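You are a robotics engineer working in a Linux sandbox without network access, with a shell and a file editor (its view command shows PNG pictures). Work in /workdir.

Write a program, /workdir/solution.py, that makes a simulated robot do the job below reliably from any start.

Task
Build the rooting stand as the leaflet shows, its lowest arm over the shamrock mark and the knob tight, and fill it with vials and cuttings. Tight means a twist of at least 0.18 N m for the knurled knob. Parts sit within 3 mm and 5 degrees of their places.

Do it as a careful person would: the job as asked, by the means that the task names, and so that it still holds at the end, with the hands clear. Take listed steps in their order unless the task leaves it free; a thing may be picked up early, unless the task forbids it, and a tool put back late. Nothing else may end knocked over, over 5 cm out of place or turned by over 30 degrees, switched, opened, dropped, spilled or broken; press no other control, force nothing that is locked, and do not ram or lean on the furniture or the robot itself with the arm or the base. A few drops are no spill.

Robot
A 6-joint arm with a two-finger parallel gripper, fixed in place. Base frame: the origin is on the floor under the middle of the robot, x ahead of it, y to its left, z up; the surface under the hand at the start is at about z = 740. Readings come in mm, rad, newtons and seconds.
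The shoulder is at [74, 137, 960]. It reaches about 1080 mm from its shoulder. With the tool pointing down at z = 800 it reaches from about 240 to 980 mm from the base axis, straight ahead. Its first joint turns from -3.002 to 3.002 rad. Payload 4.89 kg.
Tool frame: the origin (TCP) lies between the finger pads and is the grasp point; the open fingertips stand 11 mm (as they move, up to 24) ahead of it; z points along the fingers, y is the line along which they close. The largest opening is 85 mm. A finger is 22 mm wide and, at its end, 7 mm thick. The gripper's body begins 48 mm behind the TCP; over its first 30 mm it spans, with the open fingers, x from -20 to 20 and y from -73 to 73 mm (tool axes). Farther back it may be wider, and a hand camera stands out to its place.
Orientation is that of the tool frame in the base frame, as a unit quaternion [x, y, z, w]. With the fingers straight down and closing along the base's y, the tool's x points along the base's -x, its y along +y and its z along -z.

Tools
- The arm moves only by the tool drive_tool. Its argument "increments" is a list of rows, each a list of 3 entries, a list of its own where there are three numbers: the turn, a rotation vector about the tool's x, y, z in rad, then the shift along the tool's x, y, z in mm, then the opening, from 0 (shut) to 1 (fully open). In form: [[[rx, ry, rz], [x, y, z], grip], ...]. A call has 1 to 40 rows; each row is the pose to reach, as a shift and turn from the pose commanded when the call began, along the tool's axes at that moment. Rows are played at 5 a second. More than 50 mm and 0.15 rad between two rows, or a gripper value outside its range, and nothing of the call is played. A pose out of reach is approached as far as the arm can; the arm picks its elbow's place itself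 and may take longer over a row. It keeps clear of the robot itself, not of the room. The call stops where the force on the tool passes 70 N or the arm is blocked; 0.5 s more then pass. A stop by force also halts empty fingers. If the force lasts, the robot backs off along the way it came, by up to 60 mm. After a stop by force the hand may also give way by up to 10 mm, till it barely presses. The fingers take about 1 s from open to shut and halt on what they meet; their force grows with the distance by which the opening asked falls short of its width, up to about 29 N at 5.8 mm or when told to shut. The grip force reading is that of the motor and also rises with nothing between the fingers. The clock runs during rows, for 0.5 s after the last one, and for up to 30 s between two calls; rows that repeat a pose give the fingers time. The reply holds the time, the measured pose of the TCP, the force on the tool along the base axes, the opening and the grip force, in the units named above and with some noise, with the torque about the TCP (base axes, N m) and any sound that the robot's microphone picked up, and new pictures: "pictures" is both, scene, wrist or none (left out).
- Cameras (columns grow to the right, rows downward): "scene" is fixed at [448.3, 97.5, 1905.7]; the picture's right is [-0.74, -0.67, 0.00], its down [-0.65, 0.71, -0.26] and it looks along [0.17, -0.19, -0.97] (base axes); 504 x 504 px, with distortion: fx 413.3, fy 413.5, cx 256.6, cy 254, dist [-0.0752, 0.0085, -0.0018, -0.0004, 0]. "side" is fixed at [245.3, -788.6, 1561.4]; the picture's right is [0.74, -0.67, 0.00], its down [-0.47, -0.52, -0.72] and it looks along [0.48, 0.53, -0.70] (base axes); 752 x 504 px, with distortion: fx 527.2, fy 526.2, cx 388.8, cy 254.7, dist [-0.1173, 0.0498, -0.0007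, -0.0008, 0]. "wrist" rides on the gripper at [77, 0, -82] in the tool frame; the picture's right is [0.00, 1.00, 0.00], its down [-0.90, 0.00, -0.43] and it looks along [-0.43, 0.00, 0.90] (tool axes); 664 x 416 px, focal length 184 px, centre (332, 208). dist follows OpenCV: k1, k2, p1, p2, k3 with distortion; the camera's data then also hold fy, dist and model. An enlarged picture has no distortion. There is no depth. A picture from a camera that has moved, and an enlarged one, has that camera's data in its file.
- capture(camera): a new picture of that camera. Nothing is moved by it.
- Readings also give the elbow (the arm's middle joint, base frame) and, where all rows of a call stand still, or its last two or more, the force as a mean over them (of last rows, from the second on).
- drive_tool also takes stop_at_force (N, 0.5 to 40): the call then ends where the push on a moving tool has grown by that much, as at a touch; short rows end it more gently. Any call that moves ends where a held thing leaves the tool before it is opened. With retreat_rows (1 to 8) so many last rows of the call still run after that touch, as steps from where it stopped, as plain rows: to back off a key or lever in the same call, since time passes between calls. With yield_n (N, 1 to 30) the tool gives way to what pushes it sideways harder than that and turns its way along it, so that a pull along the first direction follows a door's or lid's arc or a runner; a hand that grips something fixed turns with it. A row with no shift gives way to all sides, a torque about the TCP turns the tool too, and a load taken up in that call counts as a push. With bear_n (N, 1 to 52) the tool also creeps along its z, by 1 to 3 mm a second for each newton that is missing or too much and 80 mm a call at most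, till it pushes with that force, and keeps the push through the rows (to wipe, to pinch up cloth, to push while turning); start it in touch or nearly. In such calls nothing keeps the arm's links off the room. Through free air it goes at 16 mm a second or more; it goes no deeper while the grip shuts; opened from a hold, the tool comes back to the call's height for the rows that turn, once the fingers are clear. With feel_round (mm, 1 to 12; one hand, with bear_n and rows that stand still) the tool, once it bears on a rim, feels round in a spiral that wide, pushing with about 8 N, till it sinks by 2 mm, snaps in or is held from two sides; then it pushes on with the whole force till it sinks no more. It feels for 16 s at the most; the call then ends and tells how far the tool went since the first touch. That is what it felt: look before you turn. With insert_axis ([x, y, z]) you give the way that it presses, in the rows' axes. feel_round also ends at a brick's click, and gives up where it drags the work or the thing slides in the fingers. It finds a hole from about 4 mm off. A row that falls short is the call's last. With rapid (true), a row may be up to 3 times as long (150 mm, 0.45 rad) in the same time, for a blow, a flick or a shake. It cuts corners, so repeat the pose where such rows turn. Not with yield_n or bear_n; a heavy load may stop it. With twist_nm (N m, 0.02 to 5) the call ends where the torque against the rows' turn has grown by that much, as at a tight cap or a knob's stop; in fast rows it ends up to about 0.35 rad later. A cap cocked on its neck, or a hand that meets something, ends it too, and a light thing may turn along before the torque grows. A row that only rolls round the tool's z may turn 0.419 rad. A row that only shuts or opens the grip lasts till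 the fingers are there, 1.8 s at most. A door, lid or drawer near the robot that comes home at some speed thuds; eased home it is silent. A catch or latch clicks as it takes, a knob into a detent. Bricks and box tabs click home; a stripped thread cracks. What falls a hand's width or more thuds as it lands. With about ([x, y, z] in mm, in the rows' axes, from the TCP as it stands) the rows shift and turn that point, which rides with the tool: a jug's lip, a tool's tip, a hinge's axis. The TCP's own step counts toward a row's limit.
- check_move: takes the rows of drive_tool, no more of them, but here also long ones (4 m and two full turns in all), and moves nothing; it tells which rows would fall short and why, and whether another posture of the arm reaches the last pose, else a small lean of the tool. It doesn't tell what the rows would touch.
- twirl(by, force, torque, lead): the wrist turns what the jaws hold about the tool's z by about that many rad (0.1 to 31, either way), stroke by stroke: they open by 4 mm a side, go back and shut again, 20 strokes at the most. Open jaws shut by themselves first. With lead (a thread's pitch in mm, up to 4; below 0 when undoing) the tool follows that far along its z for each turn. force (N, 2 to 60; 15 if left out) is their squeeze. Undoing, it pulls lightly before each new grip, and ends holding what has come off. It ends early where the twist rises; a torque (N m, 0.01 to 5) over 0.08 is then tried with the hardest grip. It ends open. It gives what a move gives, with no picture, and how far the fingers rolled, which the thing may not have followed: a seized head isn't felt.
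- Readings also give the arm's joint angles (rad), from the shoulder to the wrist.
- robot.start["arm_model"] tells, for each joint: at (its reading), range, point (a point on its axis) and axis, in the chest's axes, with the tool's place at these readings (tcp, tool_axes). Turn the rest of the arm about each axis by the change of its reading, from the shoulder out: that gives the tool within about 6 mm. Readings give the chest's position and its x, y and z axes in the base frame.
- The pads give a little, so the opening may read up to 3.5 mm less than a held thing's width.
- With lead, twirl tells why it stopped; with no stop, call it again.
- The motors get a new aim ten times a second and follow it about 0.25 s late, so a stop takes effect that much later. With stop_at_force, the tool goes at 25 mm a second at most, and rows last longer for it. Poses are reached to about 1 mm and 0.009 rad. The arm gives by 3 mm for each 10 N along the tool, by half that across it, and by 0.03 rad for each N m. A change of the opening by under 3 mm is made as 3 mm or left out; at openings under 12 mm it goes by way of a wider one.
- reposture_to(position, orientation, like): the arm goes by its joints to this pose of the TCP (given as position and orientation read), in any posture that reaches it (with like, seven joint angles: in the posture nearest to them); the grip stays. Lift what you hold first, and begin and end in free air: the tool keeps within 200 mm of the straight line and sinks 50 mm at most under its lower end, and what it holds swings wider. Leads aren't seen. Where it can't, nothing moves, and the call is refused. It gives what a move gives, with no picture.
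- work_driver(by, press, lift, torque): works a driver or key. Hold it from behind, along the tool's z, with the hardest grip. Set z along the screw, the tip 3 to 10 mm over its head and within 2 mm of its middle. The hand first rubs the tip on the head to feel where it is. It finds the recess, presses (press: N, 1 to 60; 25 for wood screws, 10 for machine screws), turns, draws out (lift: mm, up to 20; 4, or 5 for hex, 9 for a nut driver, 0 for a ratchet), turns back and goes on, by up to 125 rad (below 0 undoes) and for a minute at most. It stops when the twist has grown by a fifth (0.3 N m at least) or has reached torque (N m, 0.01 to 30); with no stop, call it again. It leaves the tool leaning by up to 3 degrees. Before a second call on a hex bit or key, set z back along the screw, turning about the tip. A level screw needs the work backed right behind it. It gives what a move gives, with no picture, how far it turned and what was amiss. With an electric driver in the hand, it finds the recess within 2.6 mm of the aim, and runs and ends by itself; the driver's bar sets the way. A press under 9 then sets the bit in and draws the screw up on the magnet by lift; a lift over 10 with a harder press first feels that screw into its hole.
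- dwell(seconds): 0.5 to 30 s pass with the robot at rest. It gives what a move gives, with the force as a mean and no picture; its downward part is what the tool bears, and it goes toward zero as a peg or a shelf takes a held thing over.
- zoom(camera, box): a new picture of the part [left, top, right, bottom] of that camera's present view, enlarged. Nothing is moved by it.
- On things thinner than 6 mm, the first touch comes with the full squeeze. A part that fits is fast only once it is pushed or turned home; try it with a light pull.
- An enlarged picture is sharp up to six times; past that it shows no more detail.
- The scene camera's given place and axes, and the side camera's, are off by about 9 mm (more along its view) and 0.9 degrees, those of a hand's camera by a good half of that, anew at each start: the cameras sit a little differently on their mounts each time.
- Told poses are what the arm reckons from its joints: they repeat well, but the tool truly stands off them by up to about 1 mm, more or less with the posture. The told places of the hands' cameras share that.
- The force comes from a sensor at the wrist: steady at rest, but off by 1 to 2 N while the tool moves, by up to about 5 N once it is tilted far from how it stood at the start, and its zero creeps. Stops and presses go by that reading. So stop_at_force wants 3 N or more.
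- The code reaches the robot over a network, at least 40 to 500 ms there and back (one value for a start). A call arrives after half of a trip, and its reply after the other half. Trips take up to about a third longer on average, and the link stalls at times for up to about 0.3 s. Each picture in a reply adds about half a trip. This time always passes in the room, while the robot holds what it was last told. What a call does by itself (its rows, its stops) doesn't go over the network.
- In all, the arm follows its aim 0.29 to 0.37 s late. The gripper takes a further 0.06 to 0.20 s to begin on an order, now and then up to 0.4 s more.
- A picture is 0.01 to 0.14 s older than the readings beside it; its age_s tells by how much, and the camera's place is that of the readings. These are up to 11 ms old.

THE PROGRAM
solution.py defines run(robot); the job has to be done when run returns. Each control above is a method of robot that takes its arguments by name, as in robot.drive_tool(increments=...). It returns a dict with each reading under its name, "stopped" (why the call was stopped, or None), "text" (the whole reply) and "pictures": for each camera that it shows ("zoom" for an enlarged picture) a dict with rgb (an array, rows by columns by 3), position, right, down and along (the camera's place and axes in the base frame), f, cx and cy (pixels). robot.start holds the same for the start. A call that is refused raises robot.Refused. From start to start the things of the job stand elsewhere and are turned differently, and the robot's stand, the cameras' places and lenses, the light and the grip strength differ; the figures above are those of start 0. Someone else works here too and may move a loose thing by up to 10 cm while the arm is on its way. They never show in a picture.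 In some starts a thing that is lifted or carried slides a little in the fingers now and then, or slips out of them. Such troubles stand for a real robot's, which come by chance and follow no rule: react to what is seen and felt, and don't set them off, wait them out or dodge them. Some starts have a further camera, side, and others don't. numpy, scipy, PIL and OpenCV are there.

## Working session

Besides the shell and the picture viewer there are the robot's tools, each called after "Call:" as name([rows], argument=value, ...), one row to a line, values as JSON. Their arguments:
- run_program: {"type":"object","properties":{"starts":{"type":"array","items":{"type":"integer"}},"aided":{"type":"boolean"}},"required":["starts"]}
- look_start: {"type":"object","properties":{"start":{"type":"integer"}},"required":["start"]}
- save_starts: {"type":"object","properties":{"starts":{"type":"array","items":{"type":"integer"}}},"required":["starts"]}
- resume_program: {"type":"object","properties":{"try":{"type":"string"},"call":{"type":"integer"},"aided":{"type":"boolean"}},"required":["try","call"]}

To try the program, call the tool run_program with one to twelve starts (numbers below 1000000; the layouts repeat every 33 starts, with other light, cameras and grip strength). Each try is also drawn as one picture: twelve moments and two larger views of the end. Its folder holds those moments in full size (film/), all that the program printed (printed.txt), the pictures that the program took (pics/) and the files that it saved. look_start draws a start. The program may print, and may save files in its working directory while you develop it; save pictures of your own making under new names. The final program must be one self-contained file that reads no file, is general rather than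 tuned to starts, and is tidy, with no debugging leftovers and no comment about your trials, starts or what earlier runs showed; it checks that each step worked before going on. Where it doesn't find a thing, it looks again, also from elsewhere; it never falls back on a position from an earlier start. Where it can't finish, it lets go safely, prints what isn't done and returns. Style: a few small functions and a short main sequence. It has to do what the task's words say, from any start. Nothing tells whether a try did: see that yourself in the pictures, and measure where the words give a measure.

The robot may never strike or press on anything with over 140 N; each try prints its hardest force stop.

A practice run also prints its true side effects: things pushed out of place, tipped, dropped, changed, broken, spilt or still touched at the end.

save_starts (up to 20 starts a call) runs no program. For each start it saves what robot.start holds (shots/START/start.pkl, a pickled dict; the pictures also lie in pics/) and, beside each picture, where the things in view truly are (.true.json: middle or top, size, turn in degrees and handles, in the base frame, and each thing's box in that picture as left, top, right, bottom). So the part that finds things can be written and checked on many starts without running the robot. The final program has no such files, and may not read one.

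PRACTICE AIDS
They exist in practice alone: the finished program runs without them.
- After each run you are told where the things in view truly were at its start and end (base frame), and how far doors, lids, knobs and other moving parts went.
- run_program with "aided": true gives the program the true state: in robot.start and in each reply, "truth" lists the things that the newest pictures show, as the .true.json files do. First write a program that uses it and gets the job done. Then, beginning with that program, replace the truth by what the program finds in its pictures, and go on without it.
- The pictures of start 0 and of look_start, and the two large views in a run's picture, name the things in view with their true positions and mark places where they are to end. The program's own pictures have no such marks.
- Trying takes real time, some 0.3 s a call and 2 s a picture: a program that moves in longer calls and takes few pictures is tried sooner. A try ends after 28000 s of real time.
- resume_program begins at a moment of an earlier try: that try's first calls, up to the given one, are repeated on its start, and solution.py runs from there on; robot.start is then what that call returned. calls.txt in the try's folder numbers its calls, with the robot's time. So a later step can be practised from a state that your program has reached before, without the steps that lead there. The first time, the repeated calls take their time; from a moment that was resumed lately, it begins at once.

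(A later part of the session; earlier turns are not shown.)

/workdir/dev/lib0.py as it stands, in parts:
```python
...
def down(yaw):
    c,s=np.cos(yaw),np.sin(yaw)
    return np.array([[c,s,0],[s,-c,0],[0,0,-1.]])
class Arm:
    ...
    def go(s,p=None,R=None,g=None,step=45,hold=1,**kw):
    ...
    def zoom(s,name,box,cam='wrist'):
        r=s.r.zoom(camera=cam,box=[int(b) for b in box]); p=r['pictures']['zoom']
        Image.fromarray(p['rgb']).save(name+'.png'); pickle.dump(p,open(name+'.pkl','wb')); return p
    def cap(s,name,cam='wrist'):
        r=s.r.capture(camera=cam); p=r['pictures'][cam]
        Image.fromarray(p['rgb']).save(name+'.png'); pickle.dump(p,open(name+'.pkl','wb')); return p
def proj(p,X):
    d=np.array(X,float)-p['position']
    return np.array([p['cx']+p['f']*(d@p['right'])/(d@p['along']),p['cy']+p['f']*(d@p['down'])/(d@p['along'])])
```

View /workdir/pics/leaf0.png

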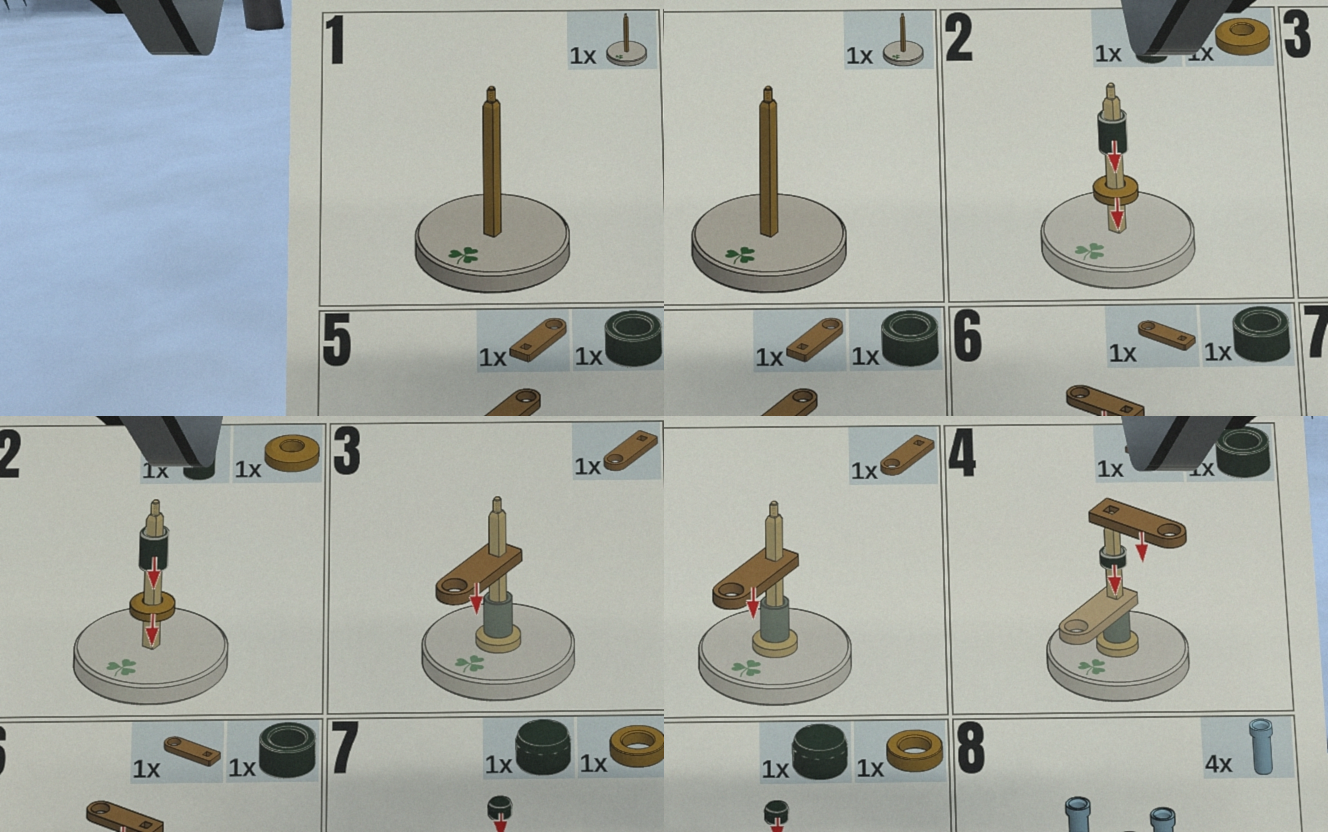

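View /workdir/pics/leaf1.png

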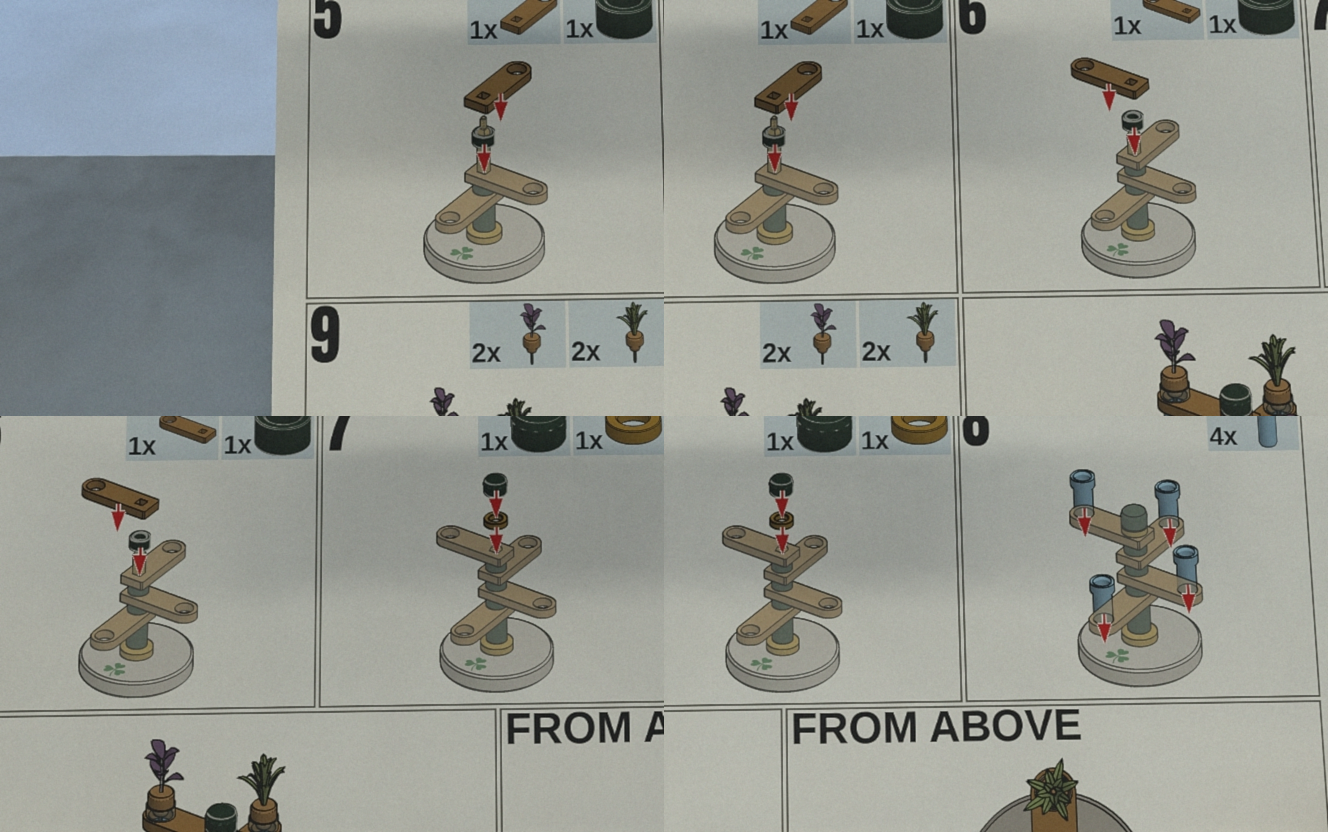

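View /workdir/pics/leaf2.png

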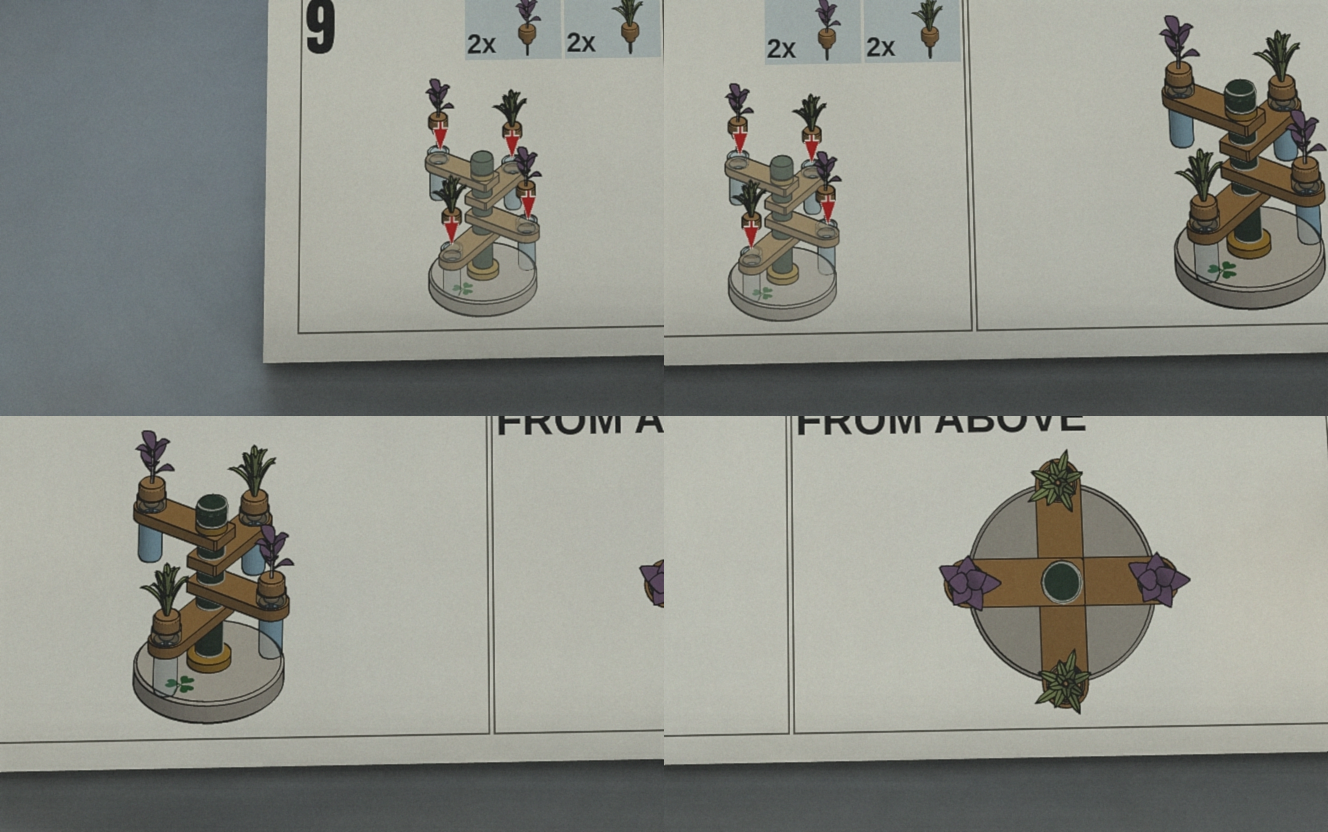

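```bash
cd /workdir; cat dev/lib0.py > solution.py; cat >> solution.py <<'EOF'
def tilt(yaw,t):
    return down(yaw)@Rot.from_euler('y',t,degrees=True).as_matrix()
def look(a,name,X,yaw,t,dist,half):
    R=tilt(np.radians(yaw),t)
    al=R@np.array([-0.43,0,0.903]); cam=np.array(X)-al*dist
    p=cam-R@np.array([77,0,-82])
    a.go([a.p[0],a.p[1],max(a.p[2],p[2],990)]); a.go([p[0],p[1],a.p[2]],R); r=a.go(p,R,hold=2)
    h=184*half/dist
    a.zoom(name,[332-h*1.6,208-h,332+h*1.6,208+h])
def run(robot):
    a=Arm(robot)
    look(a,'post_top',[727,-58,925],180,25,170,30)
    look(a,'post_side',[727,-58,925],180,-45,170,30)
    a.cap('post_side_full')
    look(a,'foot',[727,-58,760],180,0,330,95)
    look(a,'collar',[753,79,746],180,0,170,30)
    look(a,'washer',[861,16,746],180,0,200,30)
    look(a,'sleeve',[625,235,760],180,-15,170,32)
    look(a,'spacer',[808,169,748],180,0,170,30)
    look(a,'arm',[652,379,746],180,25,170,50)
    look(a,'vial',[558,-3,776],180,-25,200,50)
    look(a,'purple',[545,-123,754],180,25,170,60)
    look(a,'spider',[715,-609,753],180,25,170,60)
    look(a,'racks',[720,-370,770],180,25,330,150)
EOF
python3 - <<'EOF'
import pickle, numpy as np, cv2
from PIL import Image
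sift=cv2.SIFT_create()
def up(i):
    s=pickle.load(open(f'/workdir/shots/{i}/start.pkl','rb'))
    return [cv2.resize(s['pictures'][c]['rgb'],None,fx=3,fy=3,interpolation=cv2.INTER_CUBIC) for c in ('scene','side')]
ref=up(1)[0]
src=np.float32([[97,103],[284,25],[307,141],[153,213]])*3
ref=cv2.warpPerspective(ref,cv2.getPerspectiveTransform(src,np.float32([[0,0],[480,0],[480,350],[0,350]])),(480,350))
k0,d0=sift.detectAndCompute(cv2.cvtColor(ref,cv2.COLOR_RGB2GRAY),None)
M=np.zeros((350*5,480*4,3),np.uint8)
for i in range(20):
    best=None
    for im in up(i):
        k,d=sift.detectAndCompute(cv2.cvtColor(im,cv2.COLOR_RGB2GRAY),None)
        m=[a for a,b in cv2.BFMatcher().knnMatch(d0,d,k=2) if a.distance<.8*b.distance]
        if len(m)<8: continue
        H,inl=cv2.findHomography(np.float32([k[a.trainIdx].pt for a in m]),np.float32([k0[a.queryIdx].pt for a in m]),cv2.RANSAC,4)
        if best is None or inl.sum()>best[0]: best=(inl.sum(),cv2.warpPerspective(im,H,(480,350)))
    M[i//4*350:i//4*350+350,i%4*480:i%4*480+480]=best[1]
Image.fromarray(M).save('/workdir/pics/leaflets.png')
EOF
```

```text
(no output)
```

Call:
run_program(starts=[0])

```text
start 0: the program ran to its end; ended at 84 s after 49 calls; force stops 0; side effects: none; picture: runs/005_start0/film.png
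truly, at the start (base frame, mm): marble foot middle [727.0, -58.0, 838.0], turned -95.0 degrees; foot collar middle [753.0, 79.0, 746.0], turned -26.0 degrees; long sleeve middle [625.0, 235.0, 760.0], turned -159.0 degrees; oak arm middle [652.0, 379.0, 746.0], turned 49.0 degrees; spacer ring middle [653.0, -199.0, 748.0], turned -139.0 degrees; oak arm middle [651.0, 142.0, 746.0], turned 140.0 degrees; spacer ring middle [883.0, 138.0, 748.0], turned -52.0 degrees; oak arm middle [874.0, 286.0, 746.0], turned -114.0 degrees; spacer ring middle [808.0, 169.0, 748.0], turned 92.0 degrees; oak arm middle [837.0, 417.0, 746.0], turned 165.0 degrees; top washer middle [861.0, 16.0, 744.0], turned -156.0 degrees; blue vial middle [871.0, -42.0, 776.0], turned 21.0 degrees; spider plantlet middle [715.0, -609.0, 753.0], turned -135.0 degrees; blue vial middle [558.0, -3.0, 776.0], turned -165.0 degrees; purple cutting middle [552.0, -123.0, 754.0], turned 36.0 degrees; blue vial middle [840.0, -181.0, 776.0], turned -146.0 degrees
truly, at the end (base frame, mm): marble foot middle [664.0, -30.0, 838.0], turned -95.0 degrees; foot collar middle [753.0, 79.0, 746.0], turned -26.0 degrees; long sleeve middle [625.0, 235.0, 760.0], turned -159.0 degrees; oak arm middle [652.0, 379.0, 746.0], turned 49.0 degrees; spacer ring middle [653.0, -199.0, 748.0], turned -139.0 degrees; oak arm middle [651.0, 142.0, 746.0], turned 140.0 degrees; spacer ring middle [883.0, 138.0, 748.0], turned -52.0 degrees; oak arm middle [874.0, 286.0, 746.0], turned -114.0 degrees; spacer ring middle [808.0, 169.0, 748.0], turned 92.0 degrees; oak arm middle [837.0, 417.0, 746.0], turned 165.0 degrees; top washer middle [861.0, 16.0, 744.0], turned -156.0 degrees; blue vial middle [871.0, -42.0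, 776.0], turned 21.0 degrees; spider plantlet middle [715.0, -609.0, 753.0], turned -135.0 degrees; blue vial middle [558.0, -3.0, 776.0], turned -165.0 degrees; purple cutting middle [552.0, -123.0, 754.0], turned 36.0 degrees; blue vial middle [840.0, -181.0, 776.0], turned -146.0 degrees
  16. 990.] -> [852.2, 15.8, 989.4] [0.0, 1.0, -0.001, -0.001] F [0.2, 0.1, 0.1] w 85.1 0.1 None t 34.3
go [610.3 235.  990. ] -> [610.0, 235.0, 989.9] [0.001, 0.991, -0.001, 0.13] F [-0.3, -0.9, -0.1] w 85.1 0.1 None t 37.1
go [610.3 235.  830.1] -> [610.1, 234.0, 830.3] [0.001, 0.991, 0.0, 0.13] F [-0.6, -1.5, 0.7] w 85.1 0.1 None t 39.3
go [610.3 235.  990. ] -> [610.4, 234.9, 989.8] [0.001, 0.992, 0.0, 0.13] F [-0.5, -0.6, -1.1] w 85.1 0.1 None t 42.0
go [811.9 169.  990. ] -> [812.0, 168.5, 989.7] [0.001, 1.0, 0.0, -0.002] F [-0.9, -0.4, 0.0] w 85.1 0.0 None t 44.2
go [811.9 169.  819.5] -> [812.3, 168.6, 819.6] [0.001, 1.0, 0.0, -0.001] F [-0.6, -0.1, 0.3] w 85.1 0.1 None t 46.4
go [811.9 169.  990. ] -> [812.2, 168.6, 990.1] [0.001, 1.0, 0.0, -0.001] F [0.0, 0.3, -0.4] w 85.1 0.1 None t 49.0
go [685.8 379.  990. ] -> [686.0, 378.9, 989.8] [0.0, 0.976, -0.002, -0.216] F [0.8, 0.9, 0.2] w 85.1 0.2 None t 51.4
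go [685.8 379.  809.2] -> [685.6, 378.9, 808.8] [0.001, 0.976, -0.001, -0.216] F [0.7, 1.1, 0.1] w 85.1 0.1 None t 53.8
go [685.8 379.  990. ] -> [685.5, 378.6, 989.9] [0.0, 0.976, -0.002, -0.216] F [0.6, 1.9, 0.5] w 85.1 0.0 None t 56.7
go [508.2  -3.  990. ] -> [507.9, -2.2, 990.0] [0.002, 0.976, 0.0, 0.218] F [-0.4, 0.0, -1.0] w 85.1 0.0 None t 59.9
go [508.2  -3.  861.6] -> [508.0, -2.8, 862.0] [0.002, 0.976, 0.0, 0.217] F [-1.3, -0.7, 0.0] w 85.1 0.0 None t 61.8
go [508.2  -3.  990. ] -> [507.9, -2.8, 989.9] [0.002, 0.976, 0.0, 0.217] F [-1.1, -0.4, 0.3] w 85.1 0.1 None t 64.3
go [ 578.8 -123.   990. ] -> [578.7, -123.3, 989.6] [0.002, 0.976, 0.0, -0.217] F [-0.1, 1.2, 0.0] w 85.1 0.2 None t 66.9
go [ 578.8 -123.   817.2] -> [578.9, -122.9, 817.4] [0.002, 0.976, 0.0, -0.217] F [0.9, 1.2, 0.5] w 85.1 0.1 None t 69.1
go [ 578.8 -123.   990. ] -> [578.7, -122.8, 990.4] [0.002, 0.976, 0.0, -0.217] F [0.3, 2.1, 0.3] w 85.1 0.2 None t 71.7
go [ 748.8 -609.   990. ] -> [696.9, -463.4, 989.5] [0.001, 0.977, -0.001, -0.215] F [0.3, 1.3, 0.3] w 85.1 0.1 None t 74.5
go [ 748.8 -609.   816.2] -> [696.6, -463.5, 815.4] [0.001, 0.977, 0.0, -0.215] F [0.2, 1.9, 0.5] w 85.1 0.1 None t 76.8
go [ 748.8 -609.   993.2] -> [696.6, -462.9, 992.2] [0.001, 0.977, -0.001, -0.214] F [0.0, 0.9, 0.0] w 85.1 0.1 None t 79.4
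go [ 752.5 -370.   993.2] -> [699.9, -223.9, 991.6] [0.001, 0.977, -0.001, -0.214] F [-0.2, 1.3, 0.8] w 85.1 0.1 None t 81.9
go [ 752.5 -370.   993.2] -> [699.9, -223.9, 991.6] [0.001, 0.977, -0.001, -0.214] F [-0.2, 1.4, 0.6] w 85.1 0.1 None t 83.4
```

View /workdir/pics/leaflets.png

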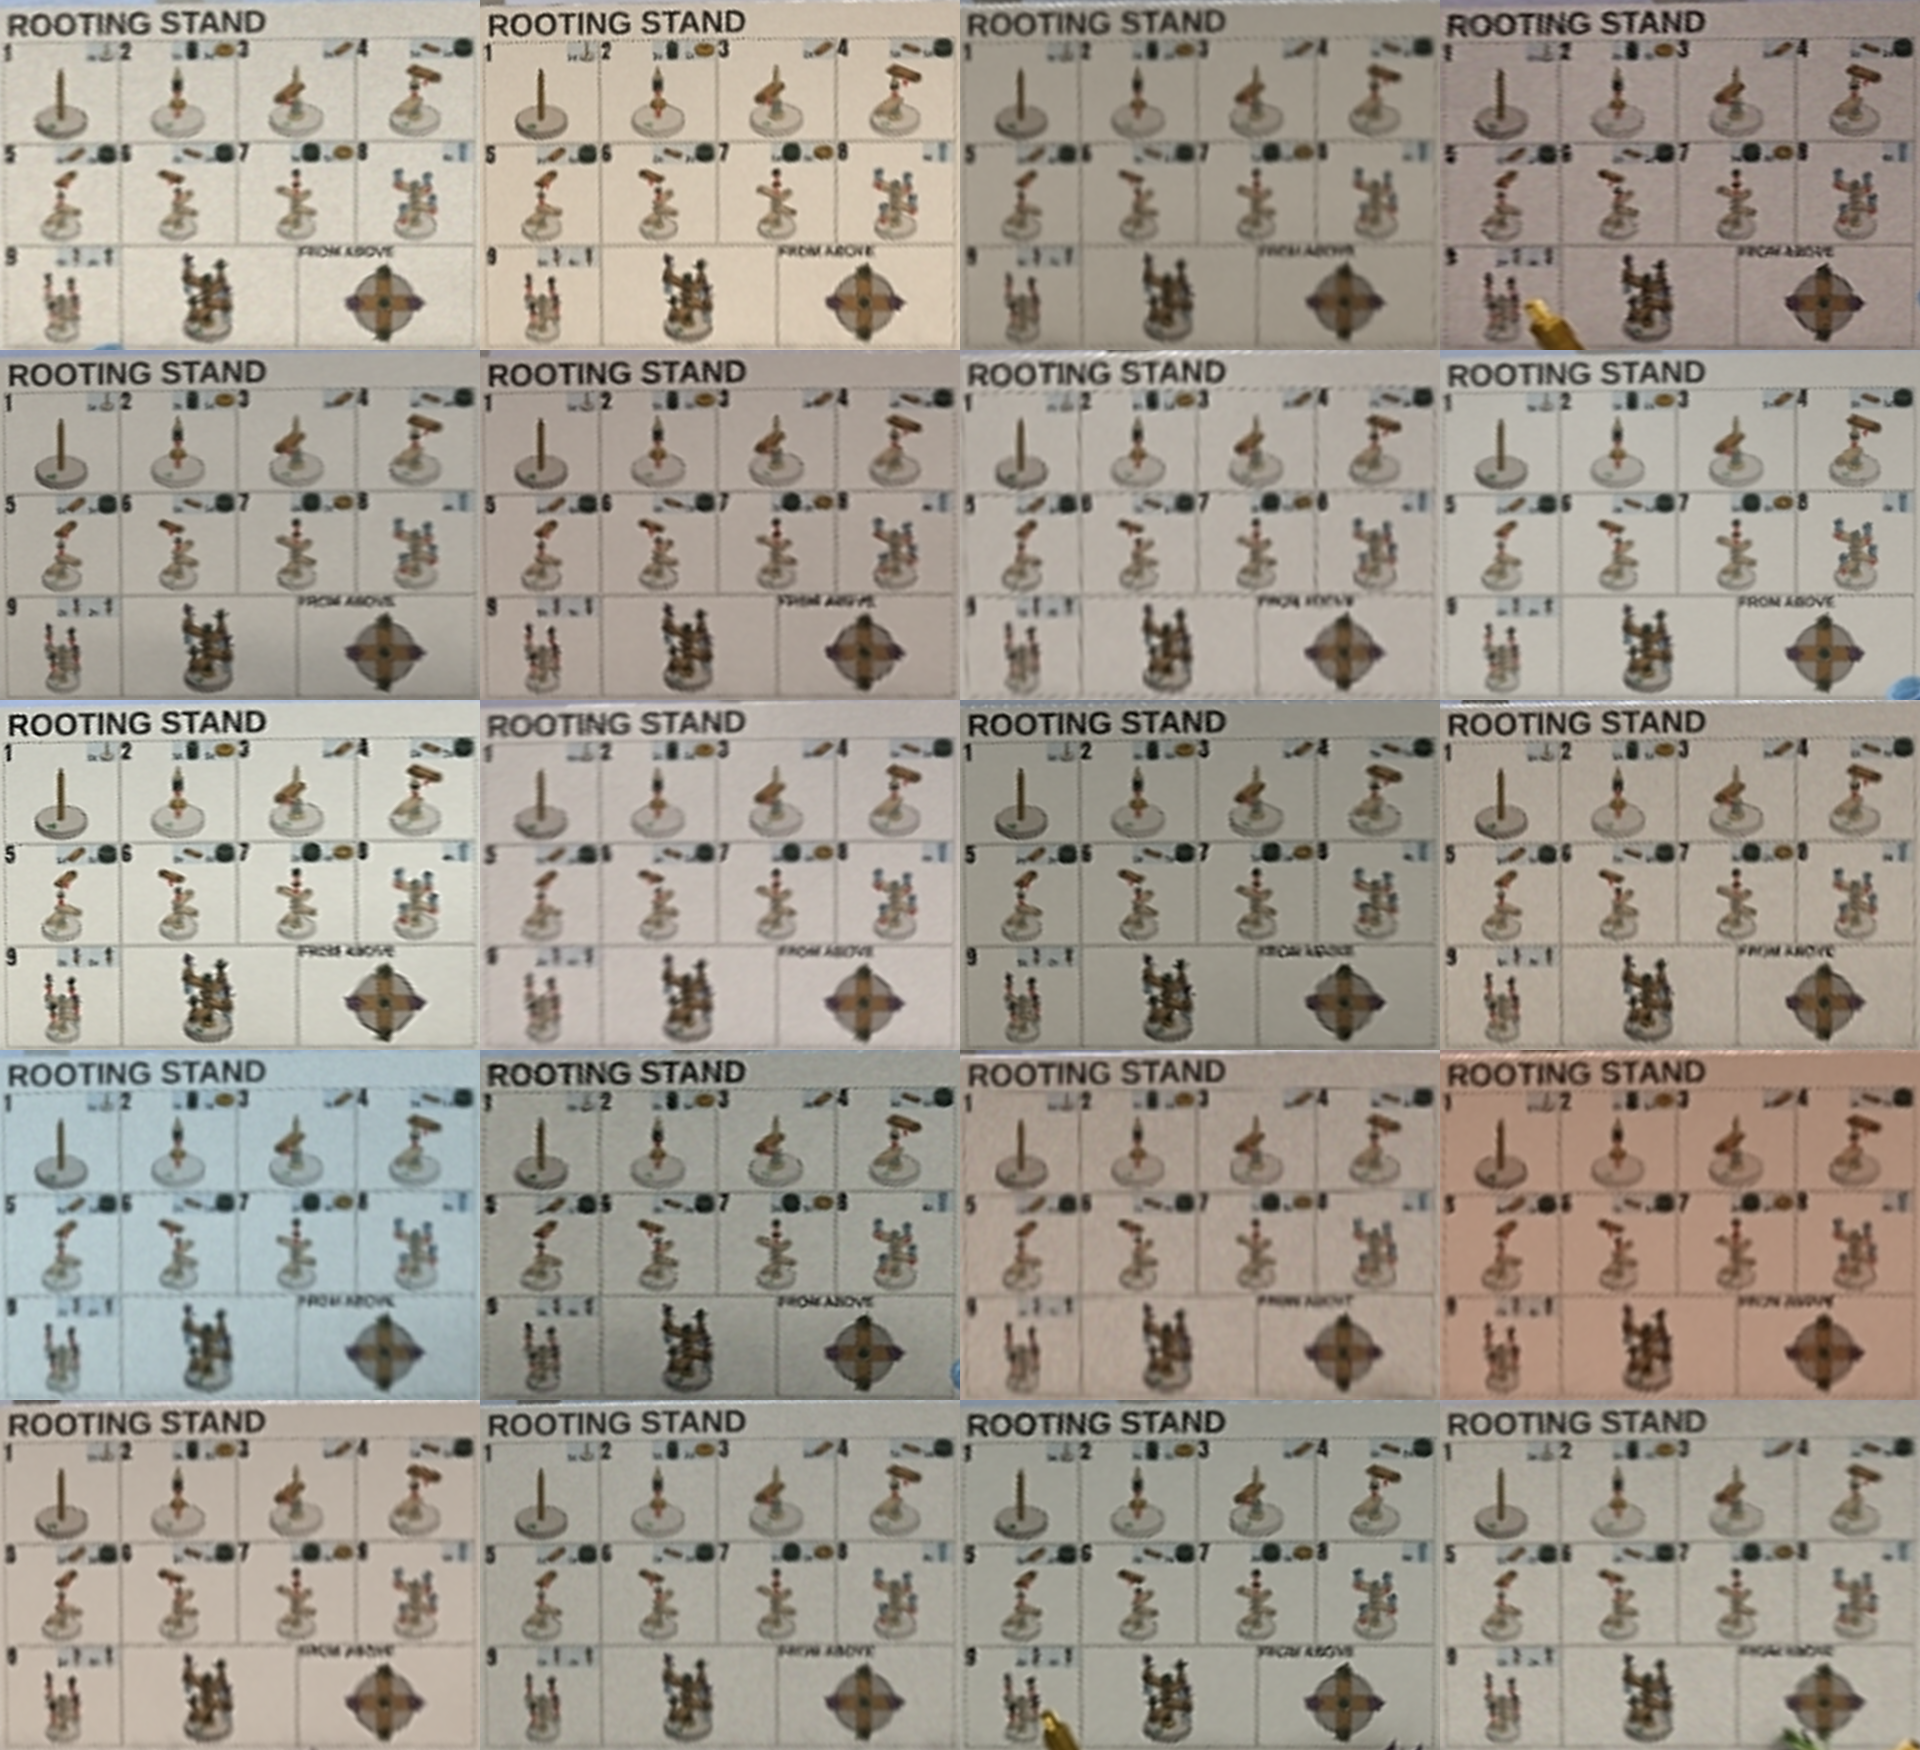

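```bash
cd /workdir; cat > dev/mont.py <<'EOF'
import sys
from PIL import Image, ImageDraw
def mont(files,out,cols=2,scale=1.0):
    ims=[Image.open(f).convert('RGB') for f in files]
    w=int(max(i.width for i in ims)*scale);h=int(max(i.height for i in ims)*scale)
    M=Image.new('RGB',(w*cols,h*((len(ims)+cols-1)//cols)))
    for k,(i,f) in enumerate(zip(ims,files)):
        i=i.resize((int(i.width*scale),int(i.height*scale)),Image.LANCZOS)
        ImageDraw.Draw(i).text((3,3),f.split('/')[-1][:-4],fill='red')
        M.paste(i,((k%cols)*w,(k//cols)*h))
    M.save(out)
if __name__=='__main__':
    mont(sys.argv[4:],sys.argv[1],int(sys.argv[2]),float(sys.argv[3]))
EOF
cd runs/005_start0; python3 ../../dev/mont.py ../../pics/a.png 3 1 post_top.png post_side.png post_side_full.png foot.png collar.png washer.png sleeve.png spacer.png arm.png vial.png purple.png racks.png; head -20 calls.txt | cut -c1-200
```

```text
1 1.3 s drive_tool
2 3.7 s drive_tool
3 5.5 s drive_tool
4 5.8 s zoom
5 7.5 s drive_tool
6 10.5 s drive_tool
7 12.1 s drive_tool
8 12.4 s zoom
9 13.1 s capture
10 14.8 s drive_tool
11 17.2 s drive_tool
12 18.8 s drive_tool
13 19.1 s zoom
14 20.8 s drive_tool
15 22.8 s drive_tool
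16 25.0 s drive_tool
17 25.3 s zoom
18 27.7 s drive_tool
19 29.5 s drive_tool
20 31.6 s drive_tool
```

View /workdir/pics/a.png

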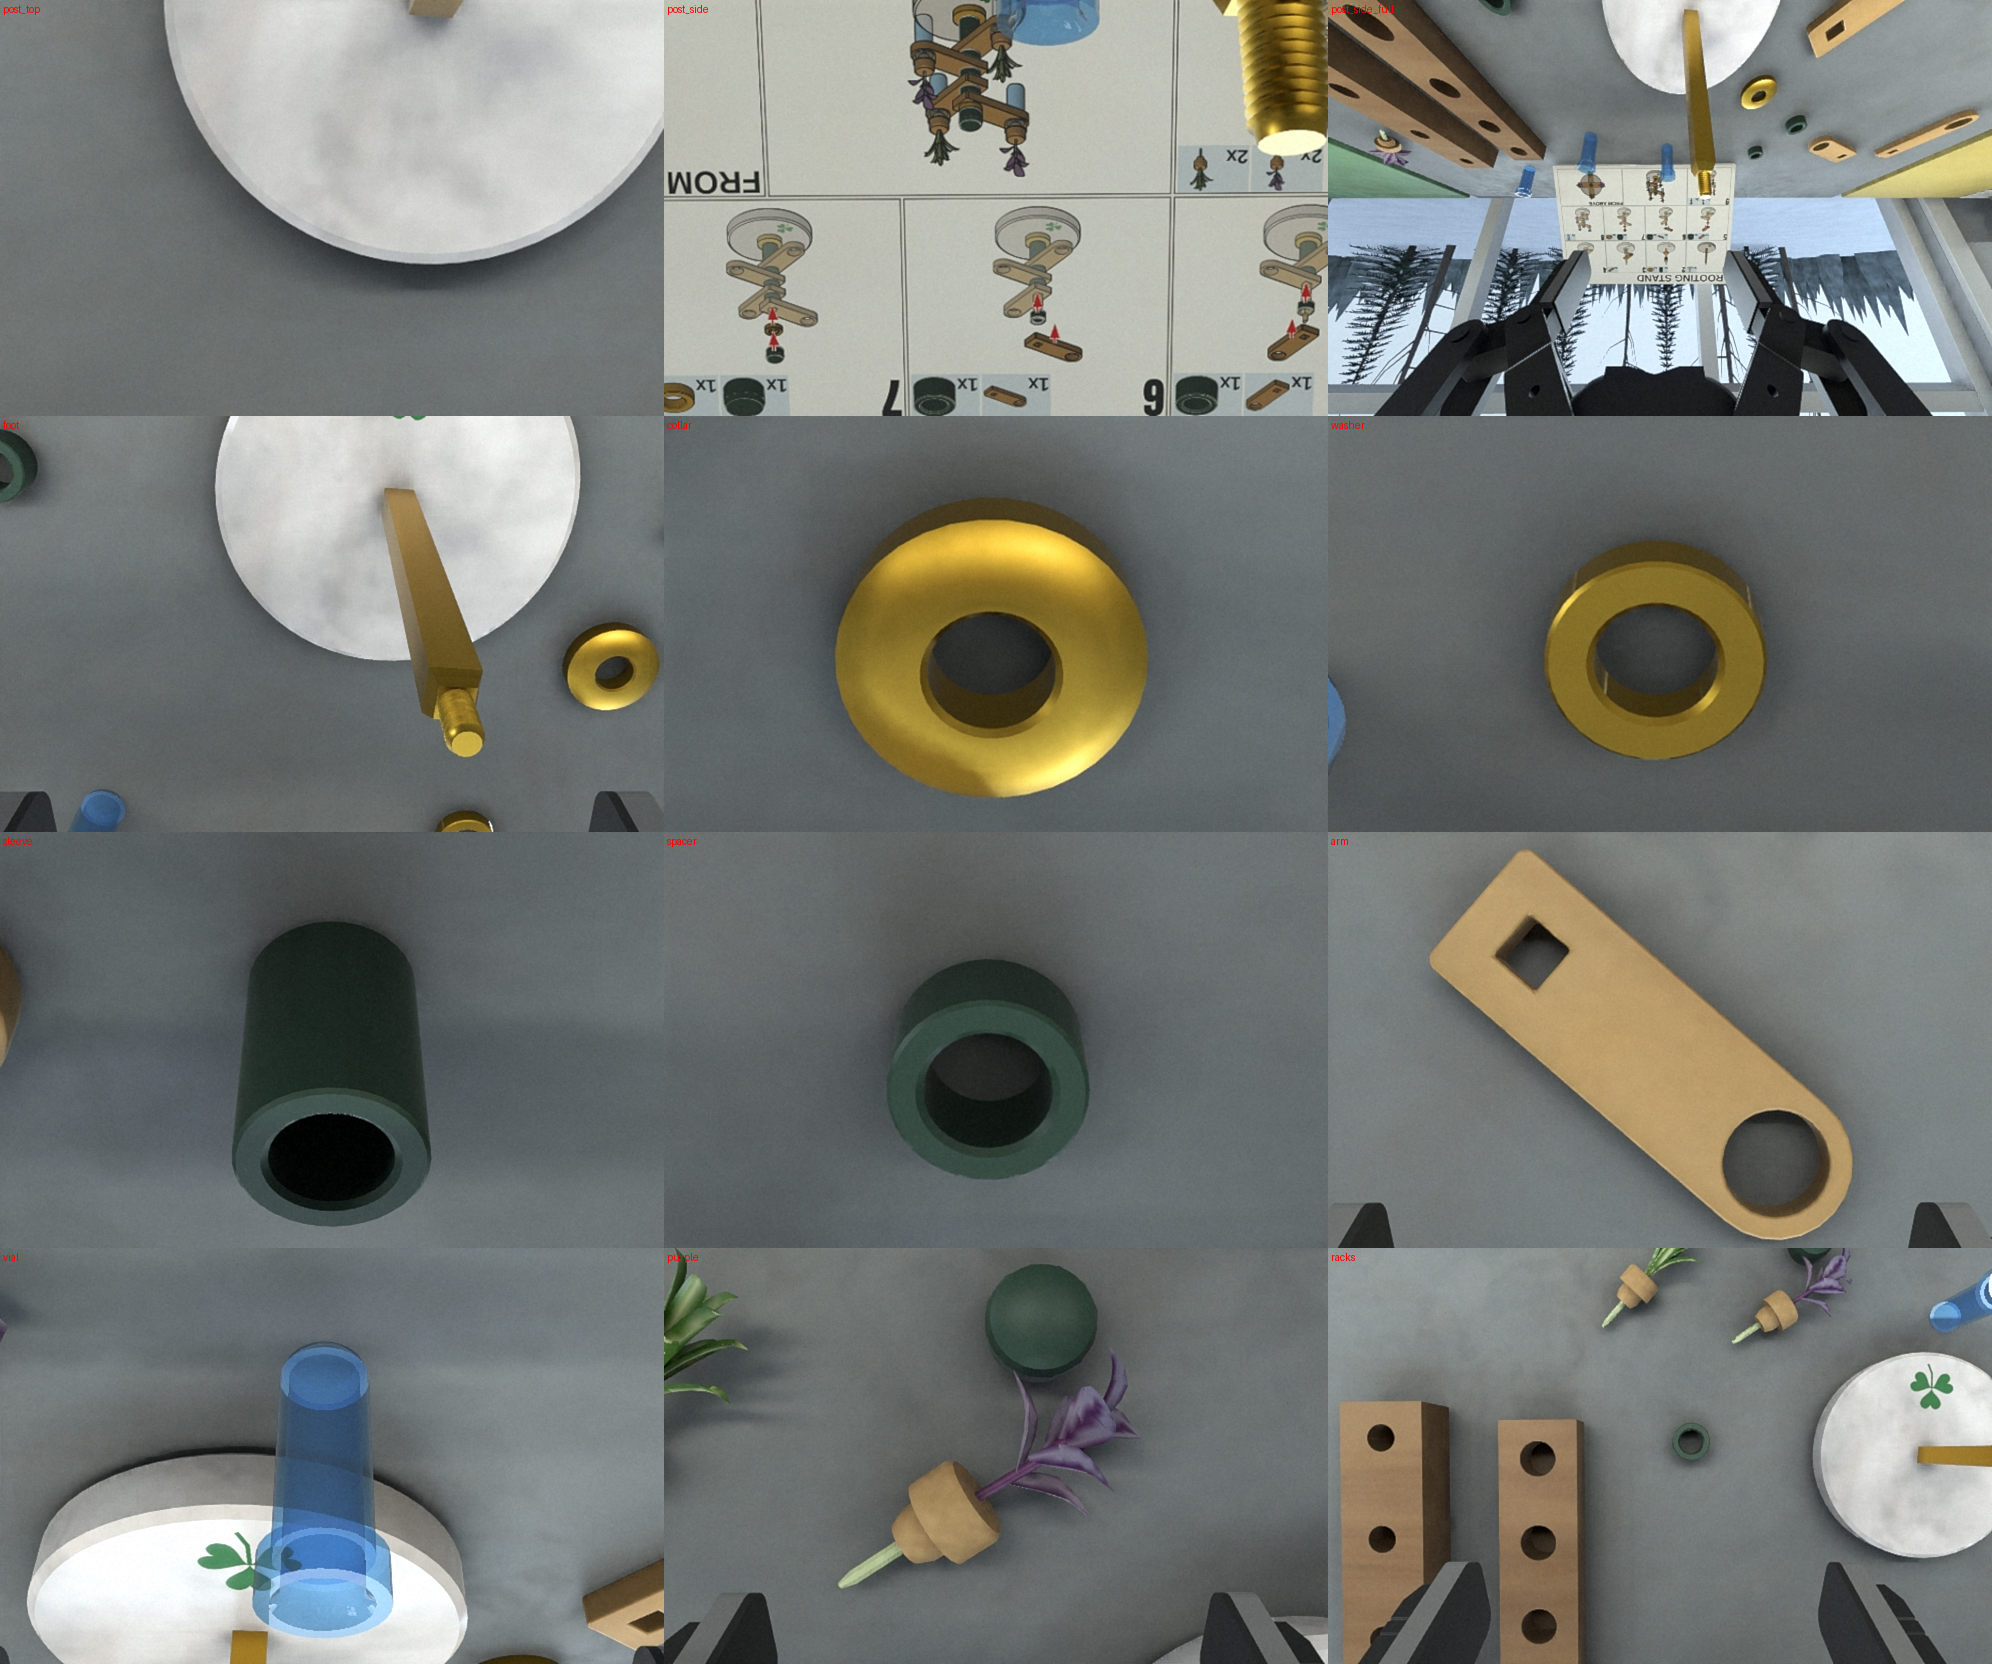

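```bash
cd /workdir; cat > dev/kin0.py <<'EOF'
import pickle, json, numpy as np
from scipy.spatial.transform import Rotation as Rot
for i in range(20):
    s=pickle.load(open(f'shots/{i}/start.pkl','rb'))
    m=s['arm_model']; P=np.array(m['point']);A=np.array(m['axis']); q=np.array(m['at'])
    # undo joints -> zero config
    T=np.eye(4);T[:3,:3]=np.array(m['tool_axes']).T;T[:3,3]=m['tcp']
    for j in range(7):
        R=Rot.from_rotvec(-A[j]*q[j]).as_matrix(); c=P[j].copy()
        P[j+1:]=(P[j+1:]-c)@R.T+c; A[j+1:]=A[j+1:]@R.T
        T[:3,3]=R@(T[:3,3]-c)+c; T[:3,:3]=R@T[:3,:3]
    if i<2: print(np.round(P,1).tolist(),np.round(A,3).tolist(),np.round(T,2).tolist(),m['range'])
    TT={}
    for c in ['scene','side','wrist']:
        for t in json.load(open(f'shots/{i}/pics/000_{c}.true.json'))['things']:
            TT[(t['name'],tuple(t['centre']))]=t
    out=[]
    for t in TT.values():
        d=np.array(t['centre'][:2])-P[0][:2]; r=np.hypot(*d); az=np.degrees(np.arctan2(d[1],d[0]))
        if r>880 or r<330: out.append((t['name'],int(r),int(az),int((t['yaw']-az+180)%360-180)))
    print(i,P[0],out)
EOF
python3 dev/kin0.py
```

```text
[[60.0, 0.0, 0.0], [60.0, 138.0, 0.0], [60.0, 138.0, 0.0], [59.9, 7.0, 425.0], [59.9, 7.0, 817.0], [59.8, 134.0, 817.0], [159.8, 234.1, 817.0]] [[0.0, 0.0, 1.0], [-0.0, 1.0, 0.0], [0.0, 0.0, 0.0], [-0.0, 1.0, -0.0], [0.0, -1.0, 0.0], [-1.0, -0.0, -0.0], [0.0, 1.0, 0.0]] [[-1.0, -0.0, 0.0, 159.84], [0.0, -0.0, 1.0, 376.06], [-0.0, 1.0, 0.0, 817.02], [0.0, 0.0, 0.0, 1.0]] [[-2.96706, 2.96706], [-1.65806, 1.95477], [0.0, 0.0], [0.03491, 2.86234], [-1.15192, 4.76475], [-2.96706, 2.96706], [-3.05433, 3.05433]]
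0 [60.  0.  0.] [('oak arm', 881, 28, 136), ('spider plantlet', 894, -42, -92)]
[[60.0, 0.0, 0.0], [60.0, 138.0, 0.0], [60.0, 138.0, 0.0], [60.1, 7.0, 425.0], [60.1, 7.0, 817.0], [60.0, 134.0, 817.0], [160.0, 234.0, 817.0]] [[0.0, 0.0, 1.0], [-0.0, 1.0, 0.0], [0.0, 0.0, 0.0], [-0.0, 1.0, 0.0], [0.0, -1.0, -0.0], [-1.0, -0.0, 0.0], [-0.0, 1.0, -0.0]] [[-1.0, 0.0, -0.0, 160.01], [-0.0, 0.0, 1.0, 376.01], [0.0, 1.0, -0.0, 817.02], [0.0, 0.0, 0.0, 1.0]] [[-2.96706, 2.96706], [-1.65806, 1.95477], [0.0, 0.0], [0.03491, 2.86234], [-1.15192, 4.76475], [-2.96706, 2.96706], [-3.05433, 3.05433]]
1 [60.  0.  0.] [('oak arm', 993, 75, 123)]
2 [60.  0.  0.] [('spider plantlet', 919, -29, 142)]
3 [60.  0.  0.] [('spider plantlet', 942, 38, -47)]
4 [60.  0.  0.] [('oak arm', 905, 79, -142), ('oak arm', 1006, 73, 74)]
5 [60.  0.  0.] [('oak arm', 913, 85, 173), ('oak arm', 989, 81, -138), ('top washer', 889, 75, 134), ('blue vial', 911, 43, -139)]
6 [60.  0.  0.] [('long sleeve', 987, 37, -20), ('spacer ring', 993, 32, 113), ('spider plantlet', 276, -32, 140)]
7 [60.  0.  0.] [('spacer ring', 923, 72, 2), ('oak arm', 934, 82, -174)]
8 [60.  0.  0.] [('long sleeve', 927, 36, 169), ('top washer', 929, 48, 63)]
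9 [60.  0.  0.] [('spacer ring', 894, 74, -32), ('oak arm', 972, 80, -100)]
10 [60.  0.  0.] [('blue vial', 910, -39, 111), ('purple cutting', 1021, -32, 43)]
11 [60.  0.  0.] [('oak arm', 927, 92, -48), ('oak arm', 944, 79, 125)]
12 [60.  0.  0.] [('spacer ring', 927, 31, 176), ('oak arm', 1025, 32, -27), ('top washer', 963, 46, -67)]
13 [60.  0.  0.] [('spacer ring', 952, 71, -30), ('oak arm', 882, 80, 62), ('purple cutting', 947, 38, 133)]
14 [60.  0.  0.] [('spacer ring', 882, -14, -134), ('oak arm', 920, -5, -179), ('oak arm', 1068, -16, -28)]
15 [60.  0.  0.] [('oak arm', 987, 25, 37), ('spider plantlet', 272, -12, 111)]
16 [60.  0.  0.] [('oak arm', 993, 80, -163), ('oak arm', 910, 89, -86)]
17 [60.  0.  0.] [('spacer ring', 900, 73, 57), ('oak arm', 957, 69, 80)]
18 [60.  0.  0.] [('oak arm', 989, 73, 3)]
19 [60.  0.  0.] [('oak arm', 1009, -18, -80), ('oak arm', 919, -13, -110), ('blue vial', 908, -58, 41)]
```

```bash
cd /workdir; cat dev/lib0.py > solution.py; cat >> solution.py <<'EOF'
import time
def tilt(yaw,t):
    return down(np.radians(yaw))@Rot.from_euler('y',t,degrees=True).as_matrix()
def zoomat(a,name,cam,X,half):
    p=a.r.start['pictures'][cam]; u,v=proj(p,X); h=half*p['f']/np.linalg.norm(np.array(X)-p['position'])
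    return a.zoom(name,[u-h,v-h,u+h,v+h],cam)
def run(robot):
    a=Arm(robot)
    side=robot.start['pictures']['side']
    a.go([450,-300,1100],tilt(180,0))
    az=np.degrees(np.arctan2(side['right'][1],side['right'][0]))
    a.go([450,-400,1200],tilt(180+az,0),hold=3)
    for i,(yaw,g) in enumerate([(180+az,1),(90+az,1),(90+az,30/85),(90+az,0)]):
        a.go(None,tilt(yaw,0),g,hold=5)
        p=zoomat(a,f'g{i}','side',a.p+[0,0,80],130)
        pickle.dump((a.p,a.R,a.last['position'],a.last['joint angles']),open(f'g{i}_pose.pkl','wb'))
        a.cap(f'gw{i}')
    a.go([450,-300,900],tilt(180,0))
    a.go([450,-300,772],hold=3)
    for d in (0.5,0.5,0.5,1,-0.5,-0.5,-0.5,-1):
        a.go(a.p+[d,0,0])
    r=a.go([450,-300,755],step=1,stop_at_force=4); print(r['text'])
    r=robot.dwell(seconds=1); print(r['text'])
    a.go(a.p+[0,0,10],hold=2)
    a.go(g=1,hold=6)
    r=a.go([450,-300,740],step=2,stop_at_force=4); print(r['text'])
    a.go(a.p+[0,0,50],hold=2)
EOF
```

```text
(no output)
```

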